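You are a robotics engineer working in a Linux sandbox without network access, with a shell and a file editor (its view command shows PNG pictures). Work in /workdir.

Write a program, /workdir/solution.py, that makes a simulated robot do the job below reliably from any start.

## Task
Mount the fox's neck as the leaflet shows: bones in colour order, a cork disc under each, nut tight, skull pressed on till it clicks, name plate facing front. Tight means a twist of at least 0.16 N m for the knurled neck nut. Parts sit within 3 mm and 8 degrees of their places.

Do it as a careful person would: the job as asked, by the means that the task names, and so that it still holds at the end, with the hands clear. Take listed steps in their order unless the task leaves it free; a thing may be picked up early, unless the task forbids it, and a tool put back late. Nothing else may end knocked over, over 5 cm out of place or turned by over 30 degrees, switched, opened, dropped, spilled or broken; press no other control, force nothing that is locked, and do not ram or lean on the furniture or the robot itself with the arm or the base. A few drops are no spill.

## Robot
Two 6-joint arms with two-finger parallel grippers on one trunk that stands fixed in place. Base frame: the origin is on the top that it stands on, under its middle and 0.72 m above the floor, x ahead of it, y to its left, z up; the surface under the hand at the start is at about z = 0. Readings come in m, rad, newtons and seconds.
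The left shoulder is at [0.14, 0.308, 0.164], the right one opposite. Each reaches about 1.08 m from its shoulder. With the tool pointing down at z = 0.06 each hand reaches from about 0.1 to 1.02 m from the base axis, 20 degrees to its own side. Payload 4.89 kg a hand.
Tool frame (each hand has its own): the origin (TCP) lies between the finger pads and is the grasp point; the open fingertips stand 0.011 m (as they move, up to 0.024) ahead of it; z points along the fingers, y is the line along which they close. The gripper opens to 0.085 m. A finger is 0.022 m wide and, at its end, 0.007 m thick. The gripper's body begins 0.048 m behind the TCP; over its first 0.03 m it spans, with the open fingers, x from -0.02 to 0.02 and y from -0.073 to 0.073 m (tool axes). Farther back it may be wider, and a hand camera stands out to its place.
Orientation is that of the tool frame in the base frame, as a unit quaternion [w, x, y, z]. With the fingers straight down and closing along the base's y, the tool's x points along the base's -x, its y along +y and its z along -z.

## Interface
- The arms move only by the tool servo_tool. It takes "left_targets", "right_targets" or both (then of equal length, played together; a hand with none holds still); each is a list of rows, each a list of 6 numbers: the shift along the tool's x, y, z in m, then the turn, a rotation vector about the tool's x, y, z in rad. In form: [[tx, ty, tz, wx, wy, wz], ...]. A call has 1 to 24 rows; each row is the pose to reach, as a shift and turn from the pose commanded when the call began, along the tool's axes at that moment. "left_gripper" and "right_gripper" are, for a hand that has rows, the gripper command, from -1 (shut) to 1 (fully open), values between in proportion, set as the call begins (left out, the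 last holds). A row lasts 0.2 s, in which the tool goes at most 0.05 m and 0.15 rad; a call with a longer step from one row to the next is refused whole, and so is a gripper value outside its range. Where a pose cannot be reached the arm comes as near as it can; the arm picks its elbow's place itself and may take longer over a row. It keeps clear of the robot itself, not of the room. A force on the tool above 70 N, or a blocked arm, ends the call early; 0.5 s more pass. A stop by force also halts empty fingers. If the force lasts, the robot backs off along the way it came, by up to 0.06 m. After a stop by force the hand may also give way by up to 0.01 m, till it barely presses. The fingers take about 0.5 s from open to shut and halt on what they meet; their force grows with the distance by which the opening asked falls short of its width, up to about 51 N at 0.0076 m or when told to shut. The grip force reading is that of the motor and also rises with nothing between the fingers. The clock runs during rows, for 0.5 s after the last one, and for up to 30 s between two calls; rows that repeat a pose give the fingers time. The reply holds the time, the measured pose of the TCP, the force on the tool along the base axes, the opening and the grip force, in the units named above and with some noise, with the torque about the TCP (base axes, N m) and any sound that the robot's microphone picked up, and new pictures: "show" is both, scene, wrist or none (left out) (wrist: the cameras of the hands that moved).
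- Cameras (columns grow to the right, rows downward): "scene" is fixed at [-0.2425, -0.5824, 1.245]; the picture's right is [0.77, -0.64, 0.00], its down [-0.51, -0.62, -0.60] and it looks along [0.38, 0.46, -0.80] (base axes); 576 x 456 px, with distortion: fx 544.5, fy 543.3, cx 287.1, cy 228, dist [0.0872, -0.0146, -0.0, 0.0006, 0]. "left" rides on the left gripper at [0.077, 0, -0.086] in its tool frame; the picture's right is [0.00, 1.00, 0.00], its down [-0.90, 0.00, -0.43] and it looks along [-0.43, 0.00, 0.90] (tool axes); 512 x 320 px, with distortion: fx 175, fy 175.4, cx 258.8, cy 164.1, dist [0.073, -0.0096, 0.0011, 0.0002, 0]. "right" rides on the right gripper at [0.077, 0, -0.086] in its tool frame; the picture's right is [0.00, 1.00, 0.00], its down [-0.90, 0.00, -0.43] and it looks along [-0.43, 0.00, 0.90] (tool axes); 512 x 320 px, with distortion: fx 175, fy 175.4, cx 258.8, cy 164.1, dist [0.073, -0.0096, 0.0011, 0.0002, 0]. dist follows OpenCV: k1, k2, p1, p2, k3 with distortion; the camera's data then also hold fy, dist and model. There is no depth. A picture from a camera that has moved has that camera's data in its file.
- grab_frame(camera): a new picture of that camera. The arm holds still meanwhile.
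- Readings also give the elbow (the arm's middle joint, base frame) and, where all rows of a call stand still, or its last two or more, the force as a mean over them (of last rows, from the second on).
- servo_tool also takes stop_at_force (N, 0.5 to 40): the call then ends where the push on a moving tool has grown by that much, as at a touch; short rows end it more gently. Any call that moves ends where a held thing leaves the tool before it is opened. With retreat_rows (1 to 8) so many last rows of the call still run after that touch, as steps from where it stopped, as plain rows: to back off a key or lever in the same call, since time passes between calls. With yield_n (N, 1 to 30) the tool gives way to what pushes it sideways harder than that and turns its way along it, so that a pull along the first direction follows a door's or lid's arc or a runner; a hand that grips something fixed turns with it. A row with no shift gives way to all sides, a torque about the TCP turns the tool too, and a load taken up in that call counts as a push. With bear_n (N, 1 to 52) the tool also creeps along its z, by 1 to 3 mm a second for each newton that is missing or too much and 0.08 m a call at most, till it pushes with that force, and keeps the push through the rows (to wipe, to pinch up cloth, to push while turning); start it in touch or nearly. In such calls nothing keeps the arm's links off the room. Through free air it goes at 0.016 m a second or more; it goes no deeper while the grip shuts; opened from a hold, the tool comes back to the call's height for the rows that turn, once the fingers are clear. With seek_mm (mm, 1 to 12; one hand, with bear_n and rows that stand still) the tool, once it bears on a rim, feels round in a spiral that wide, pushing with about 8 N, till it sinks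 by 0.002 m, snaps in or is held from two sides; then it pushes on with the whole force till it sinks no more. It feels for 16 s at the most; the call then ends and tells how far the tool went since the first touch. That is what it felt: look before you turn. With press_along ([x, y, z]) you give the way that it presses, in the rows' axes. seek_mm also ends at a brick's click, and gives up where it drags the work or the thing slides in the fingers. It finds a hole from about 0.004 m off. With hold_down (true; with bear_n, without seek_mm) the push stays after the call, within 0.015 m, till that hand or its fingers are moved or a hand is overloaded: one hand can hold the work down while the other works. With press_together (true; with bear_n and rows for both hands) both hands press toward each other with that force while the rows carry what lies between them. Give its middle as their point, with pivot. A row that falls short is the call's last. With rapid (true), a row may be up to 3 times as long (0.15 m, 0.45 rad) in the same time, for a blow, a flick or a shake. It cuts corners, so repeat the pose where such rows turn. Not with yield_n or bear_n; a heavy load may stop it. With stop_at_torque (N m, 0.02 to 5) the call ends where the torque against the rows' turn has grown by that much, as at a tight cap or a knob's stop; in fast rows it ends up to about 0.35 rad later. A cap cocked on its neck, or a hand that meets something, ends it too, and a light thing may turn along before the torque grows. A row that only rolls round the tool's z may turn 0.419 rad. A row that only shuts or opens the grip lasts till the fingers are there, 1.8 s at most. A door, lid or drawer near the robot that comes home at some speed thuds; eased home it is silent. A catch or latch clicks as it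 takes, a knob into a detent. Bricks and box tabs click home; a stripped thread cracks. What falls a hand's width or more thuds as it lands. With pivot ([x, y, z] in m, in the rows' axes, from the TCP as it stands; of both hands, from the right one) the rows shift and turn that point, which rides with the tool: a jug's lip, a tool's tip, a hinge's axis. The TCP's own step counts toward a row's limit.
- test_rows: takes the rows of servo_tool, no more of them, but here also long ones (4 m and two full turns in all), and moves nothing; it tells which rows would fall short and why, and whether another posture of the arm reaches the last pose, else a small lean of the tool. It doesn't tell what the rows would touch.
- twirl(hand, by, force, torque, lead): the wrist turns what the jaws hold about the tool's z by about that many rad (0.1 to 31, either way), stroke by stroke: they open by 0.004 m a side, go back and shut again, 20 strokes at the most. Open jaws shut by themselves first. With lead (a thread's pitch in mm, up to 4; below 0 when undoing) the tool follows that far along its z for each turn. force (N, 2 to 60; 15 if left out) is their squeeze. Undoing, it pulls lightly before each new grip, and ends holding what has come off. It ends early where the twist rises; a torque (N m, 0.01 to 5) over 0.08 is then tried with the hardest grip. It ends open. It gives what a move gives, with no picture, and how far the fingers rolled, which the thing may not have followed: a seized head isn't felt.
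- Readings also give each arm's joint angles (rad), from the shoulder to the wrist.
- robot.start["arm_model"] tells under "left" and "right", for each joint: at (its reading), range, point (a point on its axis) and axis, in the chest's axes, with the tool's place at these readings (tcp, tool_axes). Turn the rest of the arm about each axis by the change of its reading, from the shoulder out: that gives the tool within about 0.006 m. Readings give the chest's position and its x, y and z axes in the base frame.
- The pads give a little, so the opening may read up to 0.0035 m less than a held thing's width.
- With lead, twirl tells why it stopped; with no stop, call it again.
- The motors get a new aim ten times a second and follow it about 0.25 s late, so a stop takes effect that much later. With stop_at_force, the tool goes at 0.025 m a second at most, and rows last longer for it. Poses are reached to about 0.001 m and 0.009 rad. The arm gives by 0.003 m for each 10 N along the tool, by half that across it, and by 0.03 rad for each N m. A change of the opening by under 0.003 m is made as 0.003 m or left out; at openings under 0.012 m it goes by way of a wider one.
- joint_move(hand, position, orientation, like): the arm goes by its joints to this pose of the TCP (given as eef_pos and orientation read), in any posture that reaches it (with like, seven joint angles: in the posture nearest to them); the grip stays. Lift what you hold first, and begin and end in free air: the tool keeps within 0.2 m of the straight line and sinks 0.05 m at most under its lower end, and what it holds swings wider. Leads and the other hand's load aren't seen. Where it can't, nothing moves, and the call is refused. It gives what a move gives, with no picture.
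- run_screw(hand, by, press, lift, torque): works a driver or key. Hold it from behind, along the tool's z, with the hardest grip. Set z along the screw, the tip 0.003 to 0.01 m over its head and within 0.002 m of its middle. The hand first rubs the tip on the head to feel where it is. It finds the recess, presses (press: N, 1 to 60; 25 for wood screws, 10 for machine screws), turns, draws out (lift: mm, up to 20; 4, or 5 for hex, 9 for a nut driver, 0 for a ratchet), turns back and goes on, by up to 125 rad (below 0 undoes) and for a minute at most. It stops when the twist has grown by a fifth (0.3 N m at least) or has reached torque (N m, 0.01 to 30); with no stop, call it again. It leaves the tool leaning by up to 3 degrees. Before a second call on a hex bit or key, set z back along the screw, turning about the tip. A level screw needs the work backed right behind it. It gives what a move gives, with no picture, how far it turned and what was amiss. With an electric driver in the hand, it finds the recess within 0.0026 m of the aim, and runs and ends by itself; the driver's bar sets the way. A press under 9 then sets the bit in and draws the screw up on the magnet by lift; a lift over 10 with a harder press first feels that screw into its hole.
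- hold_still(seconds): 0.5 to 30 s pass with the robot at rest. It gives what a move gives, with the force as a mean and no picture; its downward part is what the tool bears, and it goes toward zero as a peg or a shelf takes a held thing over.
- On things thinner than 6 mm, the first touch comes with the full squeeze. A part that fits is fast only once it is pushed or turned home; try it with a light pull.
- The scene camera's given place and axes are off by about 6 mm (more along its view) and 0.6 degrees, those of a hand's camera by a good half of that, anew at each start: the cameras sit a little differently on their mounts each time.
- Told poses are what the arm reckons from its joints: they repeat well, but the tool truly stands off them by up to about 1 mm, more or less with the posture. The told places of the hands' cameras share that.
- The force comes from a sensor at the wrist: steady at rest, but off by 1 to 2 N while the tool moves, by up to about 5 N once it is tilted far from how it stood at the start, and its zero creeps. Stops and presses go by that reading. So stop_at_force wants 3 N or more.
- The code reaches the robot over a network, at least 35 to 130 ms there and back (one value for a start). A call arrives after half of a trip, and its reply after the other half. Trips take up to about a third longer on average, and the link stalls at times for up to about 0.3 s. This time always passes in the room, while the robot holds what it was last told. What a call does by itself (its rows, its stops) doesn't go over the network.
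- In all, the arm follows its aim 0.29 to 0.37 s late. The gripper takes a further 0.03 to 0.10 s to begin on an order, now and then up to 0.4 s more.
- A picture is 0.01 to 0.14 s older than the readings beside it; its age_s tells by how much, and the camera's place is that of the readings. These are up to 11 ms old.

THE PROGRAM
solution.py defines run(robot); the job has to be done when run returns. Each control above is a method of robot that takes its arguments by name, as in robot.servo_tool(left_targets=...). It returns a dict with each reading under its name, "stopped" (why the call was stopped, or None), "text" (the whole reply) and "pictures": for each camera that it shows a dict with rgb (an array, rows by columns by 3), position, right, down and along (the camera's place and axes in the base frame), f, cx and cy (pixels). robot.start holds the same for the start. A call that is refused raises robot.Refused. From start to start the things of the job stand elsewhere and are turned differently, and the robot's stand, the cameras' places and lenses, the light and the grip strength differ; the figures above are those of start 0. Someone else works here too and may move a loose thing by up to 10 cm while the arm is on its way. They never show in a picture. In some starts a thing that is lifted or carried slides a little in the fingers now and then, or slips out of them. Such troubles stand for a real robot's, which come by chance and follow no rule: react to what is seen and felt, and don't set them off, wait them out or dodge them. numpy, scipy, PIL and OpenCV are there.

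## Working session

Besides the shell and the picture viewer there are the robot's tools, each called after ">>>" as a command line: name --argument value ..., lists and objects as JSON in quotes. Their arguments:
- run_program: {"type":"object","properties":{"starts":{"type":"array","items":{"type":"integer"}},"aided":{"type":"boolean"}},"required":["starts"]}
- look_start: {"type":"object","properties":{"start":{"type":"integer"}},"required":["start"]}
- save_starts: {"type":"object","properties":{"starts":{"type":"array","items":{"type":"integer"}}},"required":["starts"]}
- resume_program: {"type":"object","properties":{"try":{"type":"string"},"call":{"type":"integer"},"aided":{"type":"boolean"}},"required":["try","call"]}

Start 0 reads:
time_s: 0.0
left_eef_pos: [0.4413, 0.5277, 0.336]
left_orientation: [0.0, -0.001, 1.0, 0.0]
left_contact_force: [0.0, 0.0, 0.0]
left_wrist_torque: [0.0, 0.0, 0.0]
left_gripper_width: 0.0853
left_grip_force: 0.1
left_joint angles: [-0.62, -0.284, 0.0, 1.84, 1.555, 1.571, -0.618]
left_elbow: [-0.033, 0.3451, 0.572]
right_eef_pos: [0.5611, 0.007, 0.3143]
right_orientation: [0.001, 0.0, 1.0, 0.0]
right_contact_force: [0.0, 0.0, 0.0]
right_wrist_torque: [0.0, 0.0, 0.0]
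right_gripper_width: 0.0853
right_grip_force: 0.0
right_joint angles: [0.501, 0.367, 0.0, 1.215, 1.583, 1.571, 0.501]
right_elbow: [0.19, -0.341, 0.5612]
chest position: [-0.0001, 0.0, 0.164]
chest axes: [[1.0, 0.0, 0.0], [0.0, 1.0, 0.0], [0.0, 0.0, 1.0]]
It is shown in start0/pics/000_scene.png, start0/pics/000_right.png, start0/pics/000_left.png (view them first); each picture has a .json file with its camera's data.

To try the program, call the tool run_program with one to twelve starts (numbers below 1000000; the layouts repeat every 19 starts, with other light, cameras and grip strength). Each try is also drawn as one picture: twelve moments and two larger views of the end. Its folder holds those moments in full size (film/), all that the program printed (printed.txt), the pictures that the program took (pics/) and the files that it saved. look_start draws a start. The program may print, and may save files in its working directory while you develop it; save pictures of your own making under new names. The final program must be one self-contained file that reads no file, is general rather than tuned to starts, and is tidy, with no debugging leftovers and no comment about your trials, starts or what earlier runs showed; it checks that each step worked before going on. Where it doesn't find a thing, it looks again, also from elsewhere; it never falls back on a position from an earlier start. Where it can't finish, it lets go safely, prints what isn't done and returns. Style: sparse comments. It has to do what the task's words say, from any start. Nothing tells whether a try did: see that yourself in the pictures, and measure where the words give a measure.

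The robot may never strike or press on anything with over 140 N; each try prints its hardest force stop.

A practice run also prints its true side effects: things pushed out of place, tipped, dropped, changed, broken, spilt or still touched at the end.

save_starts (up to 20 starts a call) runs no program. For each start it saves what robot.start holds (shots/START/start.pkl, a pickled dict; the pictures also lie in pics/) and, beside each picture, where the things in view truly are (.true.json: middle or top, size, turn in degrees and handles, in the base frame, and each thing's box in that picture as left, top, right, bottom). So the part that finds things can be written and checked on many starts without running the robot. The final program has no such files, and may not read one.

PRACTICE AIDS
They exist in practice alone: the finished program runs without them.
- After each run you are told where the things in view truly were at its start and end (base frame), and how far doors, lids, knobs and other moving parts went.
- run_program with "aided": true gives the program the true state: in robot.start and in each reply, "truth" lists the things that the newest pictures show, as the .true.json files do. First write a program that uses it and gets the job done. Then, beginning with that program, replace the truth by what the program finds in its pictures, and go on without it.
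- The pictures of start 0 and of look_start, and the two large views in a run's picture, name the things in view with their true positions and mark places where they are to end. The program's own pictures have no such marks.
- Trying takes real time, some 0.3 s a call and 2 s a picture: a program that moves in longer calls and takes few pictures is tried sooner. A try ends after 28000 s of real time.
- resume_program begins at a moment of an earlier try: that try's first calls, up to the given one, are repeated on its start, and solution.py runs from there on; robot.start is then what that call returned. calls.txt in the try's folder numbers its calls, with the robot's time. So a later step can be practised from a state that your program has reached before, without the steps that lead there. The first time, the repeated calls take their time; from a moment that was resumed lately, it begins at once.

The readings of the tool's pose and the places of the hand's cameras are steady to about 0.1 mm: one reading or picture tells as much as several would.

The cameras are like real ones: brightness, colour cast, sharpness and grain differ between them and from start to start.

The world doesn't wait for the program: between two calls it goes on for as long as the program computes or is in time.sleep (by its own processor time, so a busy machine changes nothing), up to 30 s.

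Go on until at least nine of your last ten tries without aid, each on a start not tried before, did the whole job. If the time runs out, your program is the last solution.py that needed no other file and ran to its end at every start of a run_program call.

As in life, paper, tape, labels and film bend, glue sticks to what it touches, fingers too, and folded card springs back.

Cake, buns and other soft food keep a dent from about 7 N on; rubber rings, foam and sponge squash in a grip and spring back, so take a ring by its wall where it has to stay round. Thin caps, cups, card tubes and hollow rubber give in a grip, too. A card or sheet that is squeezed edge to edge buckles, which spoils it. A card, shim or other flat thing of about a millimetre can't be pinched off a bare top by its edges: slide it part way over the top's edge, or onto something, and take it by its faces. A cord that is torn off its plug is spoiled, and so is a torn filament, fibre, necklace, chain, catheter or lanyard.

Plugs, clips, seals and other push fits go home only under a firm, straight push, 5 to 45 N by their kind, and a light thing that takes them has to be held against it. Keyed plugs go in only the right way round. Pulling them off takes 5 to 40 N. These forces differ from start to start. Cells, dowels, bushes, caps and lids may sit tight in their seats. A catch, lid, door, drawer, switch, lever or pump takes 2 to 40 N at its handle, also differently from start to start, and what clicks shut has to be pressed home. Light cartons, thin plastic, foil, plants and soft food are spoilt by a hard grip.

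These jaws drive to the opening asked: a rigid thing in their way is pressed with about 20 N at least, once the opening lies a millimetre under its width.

```bash
cd /workdir; ls -laR . | head -50; cat start0/pics/*.json; nproc; free -g; python3 -c "import sys,cv2,numpy,scipy;print(sys.version,cv2.__version__,numpy.__version__,scipy.__version__)"
```

```text
.:
total 16
drwxr-xr-x  4 agent agent 4096 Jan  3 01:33 .
drwxr-xr-x 22 root  root  4096 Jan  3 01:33 ..
drwxr-xr-x  2 agent agent 4096 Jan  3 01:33 pics
drwxr-xr-x  3 agent agent 4096 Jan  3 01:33 start0

./pics:
total 8
drwxr-xr-x 2 agent agent 4096 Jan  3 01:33 .
drwxr-xr-x 4 agent agent 4096 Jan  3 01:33 ..

./start0:
total 12
drwxr-xr-x 3 agent agent 4096 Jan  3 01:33 .
drwxr-xr-x 4 agent agent 4096 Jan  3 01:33 ..
drwxr-xr-x 2 agent agent 4096 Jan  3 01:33 pics

./start0/pics:
total 852
drwxr-xr-x 2 agent agent   4096 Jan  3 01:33 .
drwxr-xr-x 3 agent agent   4096 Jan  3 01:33 ..
-rw-r--r-- 1 agent agent    270 Jan  1  1970 000_left.json
-rw-r--r-- 1 agent agent 223331 Jan  1  1970 000_left.png
-rw-r--r-- 1 agent agent    269 Jan  1  1970 000_right.json
-rw-r--r-- 1 agent agent 217421 Jan  1  1970 000_right.png
-rw-r--r-- 1 agent agent    275 Jan  1  1970 000_scene.json
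-rw-r--r-- 1 agent agent 403036 Jan  1  1970 000_scene.png
{"position": [0.3649, 0.5277, 0.4227], "right": [-0.0016, 1.0, -0.0], "down": [0.9027, 0.0015, 0.4301], "along": [0.4301, 0.0007, -0.9028], "f": 175.0, "cx": 258.8, "cy": 164.1, "fy": 175.4, "dist": [0.073, -0.0096, 0.0011, 0.0002, 0], "model": "radial", "age_s": 0.037}{"position": [0.4849, 0.0074, 0.4], "right": [0.0001, 1.0, 0.0006], "down": [0.9026, -0.0003, 0.4305], "along": [0.4305, 0.0004, -0.9026], "f": 175.0, "cx": 258.8, "cy": 164.1, "fy": 175.4, "dist": [0.073, -0.0096, 0.0011, 0.0002, 0], "model": "radial", "age_s": 0.024}{"position": [-0.2425, -0.5824, 1.245], "right": [0.7716, -0.6361, 0.0], "down": [-0.5083, -0.6166, -0.6012], "along": [0.3824, 0.4639, -0.7991], "f": 544.5, "cx": 287.1, "cy": 228.0, "fy": 543.3, "dist": [0.0872, -0.0146, -0.0, 0.0006, 0], "model": "radial", "age_s": 0.111}2
               total        used        free      shared  buff/cache   available
Mem:               3           0           3           0           0           3
Swap:              0           0           0
3.13.15 (main, Aug  5 2026, 12:25:43) [GCC 15.3.0] 4.12.0 2.3.5 1.16.1
```

View /workdir/start0/pics/000_scene.png

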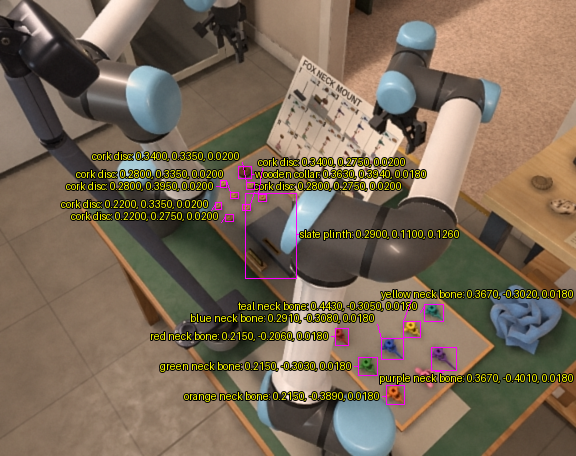

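View /workdir/start0/pics/000_right.png

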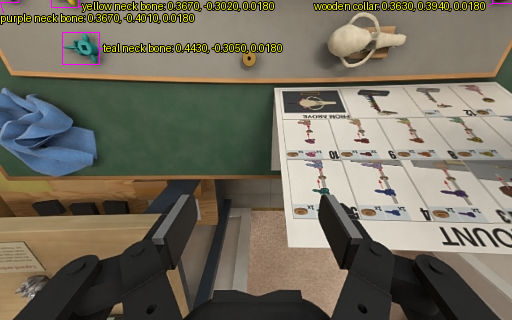

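View /workdir/start0/pics/000_left.png

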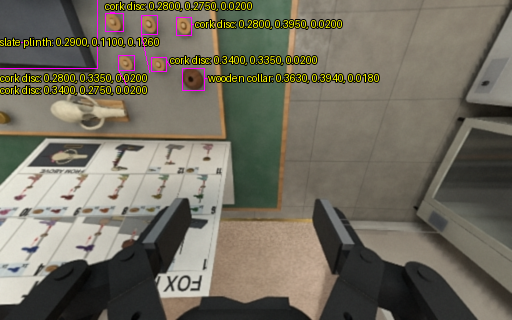

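>>> save_starts --starts '[0,1,2,3,4,5,6,7,8,9,10,11,12,13,14,15,16,17,18]'

```text
shots/0: start.pkl, pics/000_scene.true.json, pics/000_right.true.json, pics/000_left.true.json
shots/1: start.pkl, pics/000_scene.true.json, pics/000_right.true.json, pics/000_left.true.json
shots/2: start.pkl, pics/000_scene.true.json, pics/000_right.true.json, pics/000_left.true.json
shots/3: start.pkl, pics/000_scene.true.json, pics/000_right.true.json, pics/000_left.true.json
shots/4: start.pkl, pics/000_scene.true.json, pics/000_right.true.json, pics/000_left.true.json
shots/5: start.pkl, pics/000_scene.true.json, pics/000_right.true.json, pics/000_left.true.json
shots/6: start.pkl, pics/000_scene.true.json, pics/000_right.true.json, pics/000_left.true.json
shots/7: start.pkl, pics/000_scene.true.json, pics/000_right.true.json, pics/000_left.true.json
shots/8: start.pkl, pics/000_scene.true.json, pics/000_right.true.json, pics/000_left.true.json
shots/9: start.pkl, pics/000_scene.true.json, pics/000_right.true.json, pics/000_left.true.json
shots/10: start.pkl, pics/000_scene.true.json, pics/000_right.true.json, pics/000_left.true.json
shots/11: start.pkl, pics/000_scene.true.json, pics/000_right.true.json, pics/000_left.true.json
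shots/12: start.pkl, pics/000_scene.true.json, pics/000_right.true.json, pics/000_left.true.json
shots/13: start.pkl, pics/000_scene.true.json, pics/000_right.true.json, pics/000_left.true.json
shots/14: start.pkl, pics/000_scene.true.json, pics/000_right.true.json, pics/000_left.true.json
shots/15: start.pkl, pics/000_scene.true.json, pics/000_right.true.json, pics/000_left.true.json
shots/16: start.pkl, pics/000_scene.true.json, pics/000_right.true.json, pics/000_left.true.json
shots/17: start.pkl, pics/000_scene.true.json, pics/000_right.true.json, pics/000_left.true.json
shots/18: start.pkl, pics/000_scene.true.json, pics/000_right.true.json, pics/000_left.true.json
```

```bash
cd /workdir; ls shots/0/pics; cat shots/0/pics/000_scene.true.json; echo; cat shots/0/pics/000_right.true.json; echo; cat shots/0/pics/000_left.true.json; python3 -c "
import pickle,pprint
d=pickle.load(open('shots/0/start.pkl','rb'))
for k,v in d.items():
    if k=='pictures':
        for c,p in v.items(): print(c,{a:(b if a!='rgb' else b.shape) for a,b in p.items()})
    else: print(k,v)
"
```

```text
000_left.json
000_left.png
000_left.true.json
000_right.json
000_right.png
000_right.true.json
000_scene.json
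000_scene.png
000_scene.true.json
{"time_s": 0.0, "things": [{"name": "slate plinth", "centre": [0.29, 0.11, 0.126], "size": [0.2, 0.12, 0.233], "yaw": -90.0, "tilt": 0, "foot_top_z": [0.009, 0.242], "box": [245, 193, 296, 278]}, {"name": "wooden collar", "centre": [0.363, 0.394, 0.018], "size": [0.04, 0.038, 0.018], "yaw": -58.0, "tilt": 0, "foot_top_z": [0.009, 0.027], "box": [238, 166, 251, 178]}, {"name": "cork disc", "centre": [0.22, 0.275, 0.02], "size": [0.024, 0.024, 0.004], "yaw": -90.0, "tilt": 0, "foot_top_z": [0.018, 0.022], "box": [225, 214, 233, 221]}, {"name": "purple neck bone", "centre": [0.367, -0.401, 0.018], "size": [0.066, 0.038, 0.017], "yaw": -90.0, "tilt": 0, "foot_top_z": [0.009, 0.026], "box": [431, 347, 456, 370]}, {"name": "cork disc", "centre": [0.22, 0.335, 0.02], "size": [0.024, 0.024, 0.004], "yaw": -90.0, "tilt": 0, "foot_top_z": [0.018, 0.022], "box": [215, 202, 221, 209]}, {"name": "blue neck bone", "centre": [0.291, -0.308, 0.018], "size": [0.057, 0.042, 0.017], "yaw": -90.0, "tilt": 0, "foot_top_z": [0.009, 0.026], "box": [381, 338, 403, 359]}, {"name": "teal neck bone", "centre": [0.443, -0.305, 0.018], "size": [0.051, 0.044, 0.017], "yaw": -90.0, "tilt": 0, "foot_top_z": [0.009, 0.026], "box": [424, 304, 443, 321]}, {"name": "cork disc", "centre": [0.28, 0.275, 0.02], "size": [0.024, 0.024, 0.004], "yaw": -90.0, "tilt": 0, "foot_top_z": [0.018, 0.022], "box": [242, 204, 250, 210]}, {"name": "green neck bone", "centre": [0.215, -0.303, 0.018], "size": [0.047, 0.044, 0.017], "yaw": -90.0, "tilt": 0, "foot_top_z": [0.009, 0.026], "box": [358, 357, 377, 375]}, {"name": "cork disc", "centre": [0.28, 0.335, 0.02], "size": [0.024, 0.024, 0.004], "yaw": -90.0, "tilt": 0, "foot_top_z": [0.018, 0.022], "box": [230, 192, 238, 198]}, {"name": "yellow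 neck bone", "centre": [0.367, -0.302, 0.018], "size": [0.045, 0.042, 0.017], "yaw": -90.0, "tilt": 0, "foot_top_z": [0.009, 0.026], "box": [403, 321, 420, 337]}, {"name": "cork disc", "centre": [0.28, 0.395, 0.02], "size": [0.024, 0.024, 0.004], "yaw": -90.0, "tilt": 0, "foot_top_z": [0.018, 0.022], "box": [220, 180, 226, 187]}, {"name": "orange neck bone", "centre": [0.215, -0.389, 0.018], "size": [0.043, 0.04, 0.017], "yaw": -90.0, "tilt": 0, "foot_top_z": [0.009, 0.026], "box": [386, 385, 404, 404]}, {"name": "cork disc", "centre": [0.34, 0.275, 0.02], "size": [0.024, 0.024, 0.004], "yaw": -90.0, "tilt": 0, "foot_top_z": [0.018, 0.022], "box": [258, 194, 266, 201]}, {"name": "red neck bone", "centre": [0.215, -0.206, 0.018], "size": [0.052, 0.036, 0.017], "yaw": -90.0, "tilt": 0, "foot_top_z": [0.009, 0.026], "box": [335, 328, 348, 345]}, {"name": "cork disc", "centre": [0.34, 0.335, 0.02], "size": [0.024, 0.024, 0.004], "yaw": -90.0, "tilt": 0, "foot_top_z": [0.018, 0.022], "box": [246, 182, 254, 189]}]}
{"time_s": 0.0, "things": [{"name": "slate plinth", "centre": [0.29, 0.11, 0.126], "size": [0.2, 0.12, 0.233], "yaw": -90.0, "tilt": 0, "foot_top_z": [0.009, 0.242]}, {"name": "wooden collar", "centre": [0.363, 0.394, 0.018], "size": [0.04, 0.038, 0.018], "yaw": -58.0, "tilt": 0, "foot_top_z": [0.009, 0.027], "box": [492, -12, 527, 3]}, {"name": "cork disc", "centre": [0.22, 0.275, 0.02], "size": [0.024, 0.024, 0.004], "yaw": -90.0, "tilt": 0, "foot_top_z": [0.018, 0.022]}, {"name": "purple neck bone", "centre": [0.367, -0.401, 0.018], "size": [0.066, 0.038, 0.017], "yaw": -90.0, "tilt": 0, "foot_top_z": [0.009, 0.026], "box": [-11, -12, 18, 2]}, {"name": "cork disc", "centre": [0.22, 0.335, 0.02], "size": [0.024, 0.024, 0.004], "yaw": -90.0, "tilt": 0, "foot_top_z":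 [0.018, 0.022]}, {"name": "blue neck bone", "centre": [0.291, -0.308, 0.018], "size": [0.057, 0.042, 0.017], "yaw": -90.0, "tilt": 0, "foot_top_z": [0.009, 0.026]}, {"name": "teal neck bone", "centre": [0.443, -0.305, 0.018], "size": [0.051, 0.044, 0.017], "yaw": -90.0, "tilt": 0, "foot_top_z": [0.009, 0.026], "box": [62, 32, 99, 64]}, {"name": "cork disc", "centre": [0.28, 0.275, 0.02], "size": [0.024, 0.024, 0.004], "yaw": -90.0, "tilt": 0, "foot_top_z": [0.018, 0.022]}, {"name": "green neck bone", "centre": [0.215, -0.303, 0.018], "size": [0.047, 0.044, 0.017], "yaw": -90.0, "tilt": 0, "foot_top_z": [0.009, 0.026]}, {"name": "cork disc", "centre": [0.28, 0.335, 0.02], "size": [0.024, 0.024, 0.004], "yaw": -90.0, "tilt": 0, "foot_top_z": [0.018, 0.022]}, {"name": "yellow neck bone", "centre": [0.367, -0.302, 0.018], "size": [0.045, 0.042, 0.017], "yaw": -90.0, "tilt": 0, "foot_top_z": [0.009, 0.026], "box": [51, -9, 78, 7]}, {"name": "cork disc", "centre": [0.28, 0.395, 0.02], "size": [0.024, 0.024, 0.004], "yaw": -90.0, "tilt": 0, "foot_top_z": [0.018, 0.022]}, {"name": "orange neck bone", "centre": [0.215, -0.389, 0.018], "size": [0.043, 0.04, 0.017], "yaw": -90.0, "tilt": 0, "foot_top_z": [0.009, 0.026]}, {"name": "cork disc", "centre": [0.34, 0.275, 0.02], "size": [0.024, 0.024, 0.004], "yaw": -90.0, "tilt": 0, "foot_top_z": [0.018, 0.022]}, {"name": "red neck bone", "centre": [0.215, -0.206, 0.018], "size": [0.052, 0.036, 0.017], "yaw": -90.0, "tilt": 0, "foot_top_z": [0.009, 0.026]}, {"name": "cork disc", "centre": [0.34, 0.335, 0.02], "size": [0.024, 0.024, 0.004], "yaw": -90.0, "tilt": 0, "foot_top_z": [0.018, 0.022]}]}
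{"time_s": 0.0, "things": [{"name": "slate plinth", "centre": [0.29, 0.11, 0.126], "size": [0.2, 0.12, 0.233], "yaw": -90.0, "tilt": 0, "foot_top_z": [0.009, 0.242], "box": [-25, -13, 97, 68]}, {"name": "wooden collar", "centre": [0.363, 0.394, 0.018], "size": [0.04, 0.038, 0.018], "yaw": -58.0, "tilt": 0, "foot_top_z": [0.009, 0.027], "box": [182, 68, 204, 90]}, {"name": "cork disc", "centre": [0.22, 0.275, 0.02], "size": [0.024, 0.024, 0.004], "yaw": -90.0, "tilt": 0, "foot_top_z": [0.018, 0.022]}, {"name": "purple neck bone", "centre": [0.367, -0.401, 0.018], "size": [0.066, 0.038, 0.017], "yaw": -90.0, "tilt": 0, "foot_top_z": [0.009, 0.026]}, {"name": "cork disc", "centre": [0.22, 0.335, 0.02], "size": [0.024, 0.024, 0.004], "yaw": -90.0, "tilt": 0, "foot_top_z": [0.018, 0.022]}, {"name": "blue neck bone", "centre": [0.291, -0.308, 0.018], "size": [0.057, 0.042, 0.017], "yaw": -90.0, "tilt": 0, "foot_top_z": [0.009, 0.026]}, {"name": "teal neck bone", "centre": [0.443, -0.305, 0.018], "size": [0.051, 0.044, 0.017], "yaw": -90.0, "tilt": 0, "foot_top_z": [0.009, 0.026]}, {"name": "cork disc", "centre": [0.28, 0.275, 0.02], "size": [0.024, 0.024, 0.004], "yaw": -90.0, "tilt": 0, "foot_top_z": [0.018, 0.022], "box": [105, 13, 123, 31]}, {"name": "green neck bone", "centre": [0.215, -0.303, 0.018], "size": [0.047, 0.044, 0.017], "yaw": -90.0, "tilt": 0, "foot_top_z": [0.009, 0.026]}, {"name": "cork disc", "centre": [0.28, 0.335, 0.02], "size": [0.024, 0.024, 0.004], "yaw": -90.0, "tilt": 0, "foot_top_z": [0.018, 0.022], "box": [141, 15, 157, 34]}, {"name": "yellow neck bone", "centre": [0.367, -0.302, 0.018], "size": [0.045, 0.042, 0.017], "yaw": -90.0, "tilt": 0, "foot_top_z": [0.009, 0.026]}, {"name": "cork disc", "centre": [0.28, 0.395, 0.02], "size": [0.024, 0.024,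 0.004], "yaw": -90.0, "tilt": 0, "foot_top_z": [0.018, 0.022], "box": [176, 17, 191, 35]}, {"name": "orange neck bone", "centre": [0.215, -0.389, 0.018], "size": [0.043, 0.04, 0.017], "yaw": -90.0, "tilt": 0, "foot_top_z": [0.009, 0.026]}, {"name": "cork disc", "centre": [0.34, 0.275, 0.02], "size": [0.024, 0.024, 0.004], "yaw": -90.0, "tilt": 0, "foot_top_z": [0.018, 0.022], "box": [118, 55, 134, 70]}, {"name": "red neck bone", "centre": [0.215, -0.206, 0.018], "size": [0.052, 0.036, 0.017], "yaw": -90.0, "tilt": 0, "foot_top_z": [0.009, 0.026]}, {"name": "cork disc", "centre": [0.34, 0.335, 0.02], "size": [0.024, 0.024, 0.004], "yaw": -90.0, "tilt": 0, "foot_top_z": [0.018, 0.022], "box": [151, 57, 166, 71]}]}stopped None
text time_s: 0.0
left_eef_pos: [0.4413, 0.5277, 0.336]
left_orientation: [0.0, -0.001, 1.0, 0.0]
left_contact_force: [0.0, 0.0, 0.0]
left_wrist_torque: [0.0, 0.0, 0.0]
left_gripper_width: 0.0853
left_grip_force: 0.1
left_joint angles: [-0.62, -0.284, 0.0, 1.84, 1.555, 1.571, -0.618]
left_elbow: [-0.033, 0.3451, 0.572]
right_eef_pos: [0.5611, 0.007, 0.3143]
right_orientation: [0.001, 0.0, 1.0, 0.0]
right_contact_force: [0.0, 0.0, 0.0]
right_wrist_torque: [0.0, 0.0, 0.0]
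right_gripper_width: 0.0853
right_grip_force: 0.0
right_joint angles: [0.501, 0.367, 0.0, 1.215, 1.583, 1.571, 0.501]
right_elbow: [0.19, -0.341, 0.5612]
chest position: [-0.0001, 0.0, 0.164]
chest axes: [[1.0, 0.0, 0.0], [0.0, 1.0, 0.0], [0.0, 0.0, 1.0]]
time_s 0.0
left_eef_pos [0.4413, 0.5277, 0.336]
left_orientation [0.0, -0.001, 1.0, 0.0]
left_contact_force [0.0, 0.0, 0.0]
left_wrist_torque [0.0, 0.0, 0.0]
left_gripper_width 0.0853
left_grip_force 0.1
left_joint angles [-0.62, -0.284, 0.0, 1.84, 1.555, 1.571, -0.618]
left_elbow [-0.033, 0.3451, 0.572]
right_eef_pos [0.5611, 0.007, 0.3143]
right_orientation [0.001, 0.0, 1.0, 0.0]
right_contact_force [0.0, 0.0, 0.0]
right_wrist_torque [0.0, 0.0, 0.0]
right_gripper_width 0.0853
right_grip_force 0.0
right_joint angles [0.501, 0.367, 0.0, 1.215, 1.583, 1.571, 0.501]
right_elbow [0.19, -0.341, 0.5612]
chest position [-0.0001, 0.0, 0.164]
chest axes [[1.0, 0.0, 0.0], [0.0, 1.0, 0.0], [0.0, 0.0, 1.0]]
scene {'position': array([-0.2425, -0.5824,  1.245 ]), 'right': array([ 0.7716, -0.6361,  0.    ]), 'down': array([-0.5083, -0.6166, -0.6012]), 'along': array([ 0.3824,  0.4639, -0.7991]), 'f': 544.5, 'cx': 287.1, 'cy': 228.0, 'fy': 543.3, 'dist': array([ 0.0872, -0.0146, -0.    ,  0.0006,  0.    ]), 'model': 'radial', 'age_s': 0.111, 'rgb': (456, 576, 3)}
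right {'position': array([0.4849, 0.0074, 0.4   ]), 'right': array([1.e-04, 1.e+00, 6.e-04]), 'down': array([ 9.026e-01, -3.000e-04,  4.305e-01]), 'along': array([ 4.305e-01,  4.000e-04, -9.026e-01]), 'f': 175.0, 'cx': 258.8, 'cy': 164.1, 'fy': 175.4, 'dist': array([ 0.073 , -0.0096,  0.0011,  0.0002,  0.    ]), 'model': 'radial', 'age_s': 0.024, 'rgb': (320, 512, 3)}
left {'position': array([0.3649, 0.5277, 0.4227]), 'right': array([-0.0016,  1.    , -0.    ]), 'down': array([0.9027, 0.0015, 0.4301]), 'along': array([ 4.301e-01,  7.000e-04, -9.028e-01]), 'f': 175.0, 'cx': 258.8, 'cy': 164.1, 'fy': 175.4, 'dist': array([ 0.073 , -0.0096,  0.0011,  0.0002,  0.    ]), 'model': 'radial', 'age_s': 0.037, 'rgb': (320, 512, 3)}
arm_model {'left': {'at': [-0.62029, -0.28466, 0.0, 1.83993, 1.55561, 1.57027, -0.61854], 'range': [[-2.96706, 2.96706], [-1.65806, 1.95477], [0.0, 0.0], [0.03491, 2.86234], [-1.15192, 4.76475], [-2.96706, 2.96706], [-3.05433, 3.05433]], 'point': [[0.06, 0.42, 0.0], [0.1402, 0.3077, 0.0], [0.1402, 0.3077, 0.0], [-0.033, 0.3449, 0.4079], [0.2859, 0.5728, 0.414], [0.3597, 0.4694, 0.414], [0.4411, 0.5275, 0.3141]], 'axis': [[0.0, 0.0, -1.0], [-0.5813, 0.8137, 0.0], [0.0, 0.0, 0.0], [-0.5813, 0.8137, 0.0], [0.5813, -0.8137, 0.0], [0.8137, 0.5813, 0.0003], [-0.0006, 0.0002, 1.0]], 'slides': [False, False, False, False, False, False, False], 'tcp': [0.4412, 0.5275, 0.172], 'tool_axes': [[-1.0, -0.0018, -0.0006], [-0.0018, 1.0, -0.0002], [0.0006, -0.0002, -1.0]]}, 'right': {'at': [0.50073, 0.36634, 0.0, 1.21545, 1.58301, 1.57097, 0.50039], 'range': [[-2.96706, 2.96706], [-1.65806, 1.95477], [0.0, 0.0], [0.03491, 2.86234], [-1.15192, 4.76475], [-2.96706, 2.96706], [-3.05433, 3.05433]], 'point': [[0.06, -0.42, 0.0], [-0.0062, -0.2989, 0.0], [-0.0062, -0.2989, 0.0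], [0.1902, -0.3408, 0.3968], [0.5341, -0.1526, 0.3925], [0.4731, -0.0412, 0.3925], [0.5609, 0.0068, 0.2926]], 'axis': [[0.0, 0.0, 1.0], [-0.48, 0.8772, 0.0], [0.0, 0.0, 0.0], [-0.48, 0.8772, 0.0], [0.48, -0.8772, 0.0], [-0.8772, -0.48, -0.0011], [0.0011, 0.0004, -1.0]], 'slides': [False, False, False, False, False, False, False], 'tcp': [0.5611, 0.0069, 0.1505], 'tool_axes': [[-1.0, -0.0003, -0.0011], [-0.0003, 1.0, 0.0003], [0.0011, 0.0004, -1.0]]}}
```

```bash
cd /workdir; mkdir -p v; python3 -c "
import pickle,cv2,numpy as np
for g in range(4):
    ims=[]
    for s in range(g*6,g*6+6):
        if s>18: ims.append(np.zeros((456,576,3),np.uint8)); continue
        d=pickle.load(open(f'shots/{s}/start.pkl','rb'))
        im=d['pictures']['scene']['rgb'][:,:,::-1].copy()
        im=cv2.resize(im,(576,456))
        cv2.putText(im,str(s),(5,25),0,1,(0,255,255),2)
        ims.append(im)
        print(s,d['pictures']['scene']['rgb'].shape,d['pictures']['scene']['position'],d['left_eef_pos'],d['right_eef_pos'])
    cv2.imwrite(f'v/scenes{g}.png',np.vstack([np.hstack(ims[:3]),np.hstack(ims[3:])]))
"
```

```text
0 (456, 576, 3) [-0.2425 -0.5824  1.245 ] [0.4413, 0.5277, 0.336] [0.5611, 0.007, 0.3143]
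1 (456, 576, 3) [-0.2286 -0.3841  0.9874] [0.495, 0.5875, 0.3018] [0.473, 0.0404, 0.2718]
2 (456, 576, 3) [-0.2425  1.1931  0.8426] [0.5287, 0.5886, 0.2655] [0.4653, 0.0933, 0.2603]
3 (456, 576, 3) [-0.5934 -0.6839  1.6053] [0.3148, 0.7874, 0.2945] [0.4696, 0.068, 0.263]
4 (456, 576, 3) [0.0299 0.2981 1.1344] [0.443, 0.5428, 0.2699] [0.467, 0.0882, 0.3312]
5 (456, 576, 3) [-0.124  -0.8299  0.5022] [0.3924, 0.5797, 0.3037] [0.3834, 0.0624, 0.2912]
6 (456, 576, 3) [0.0844 0.9204 0.5674] [0.4253, 0.5117, 0.2907] [0.4653, 0.0933, 0.2816]
7 (456, 576, 3) [-0.1033 -0.8089  0.5217] [0.3335, 0.494, 0.3369] [0.4744, 0.0275, 0.2898]
8 (456, 576, 3) [-0.8002  1.9407  0.7163] [0.4954, 0.5184, 0.3241] [0.561, 0.0098, 0.3037]
9 (456, 576, 3) [-0.0839 -0.4553  1.0291] [0.313, 0.7851, 0.2771] [0.4666, 0.0867, 0.3539]
10 (456, 576, 3) [0.0132 0.0097 1.1757] [0.4928, 0.5481, 0.2947] [0.3862, 0.036, 0.3574]
11 (456, 576, 3) [-0.0514  0.7733  0.7325] [0.4082, 0.4919, 0.3265] [0.4748, 0.0235, 0.2877]
12 (456, 576, 3) [-0.2222 -0.4372  0.9829] [0.3168, 0.7897, 0.2691] [0.3848, 0.0542, 0.3036]
13 (456, 576, 3) [-0.1144  1.2447  0.8859] [0.5344, 0.5984, 0.3425] [0.4722, 0.0466, 0.2866]
14 (456, 576, 3) [-0.0403 -0.7378  0.72  ] [0.466, 0.4857, 0.2987] [0.4728, 0.0368, 0.2615]
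15 (456, 576, 3) [-0.0939  0.0013  0.8392] [0.4661, 0.5558, 0.348] [0.4752, 0.005, 0.2654]
16 (456, 576, 3) [-0.1021  1.1453  0.8155] [0.3747, 0.5026, 0.3332] [0.3879, 0.0285, 0.3608]
17 (456, 576, 3) [ 0.0033 -0.0724  1.1854] [0.5174, 0.5907, 0.2664] [0.475, 0.0059, 0.2573]
18 (456, 576, 3) [0.0481 0.2443 1.1208] [0.4253, 0.5041, 0.3065] [0.3861, 0.0451, 0.31]
```

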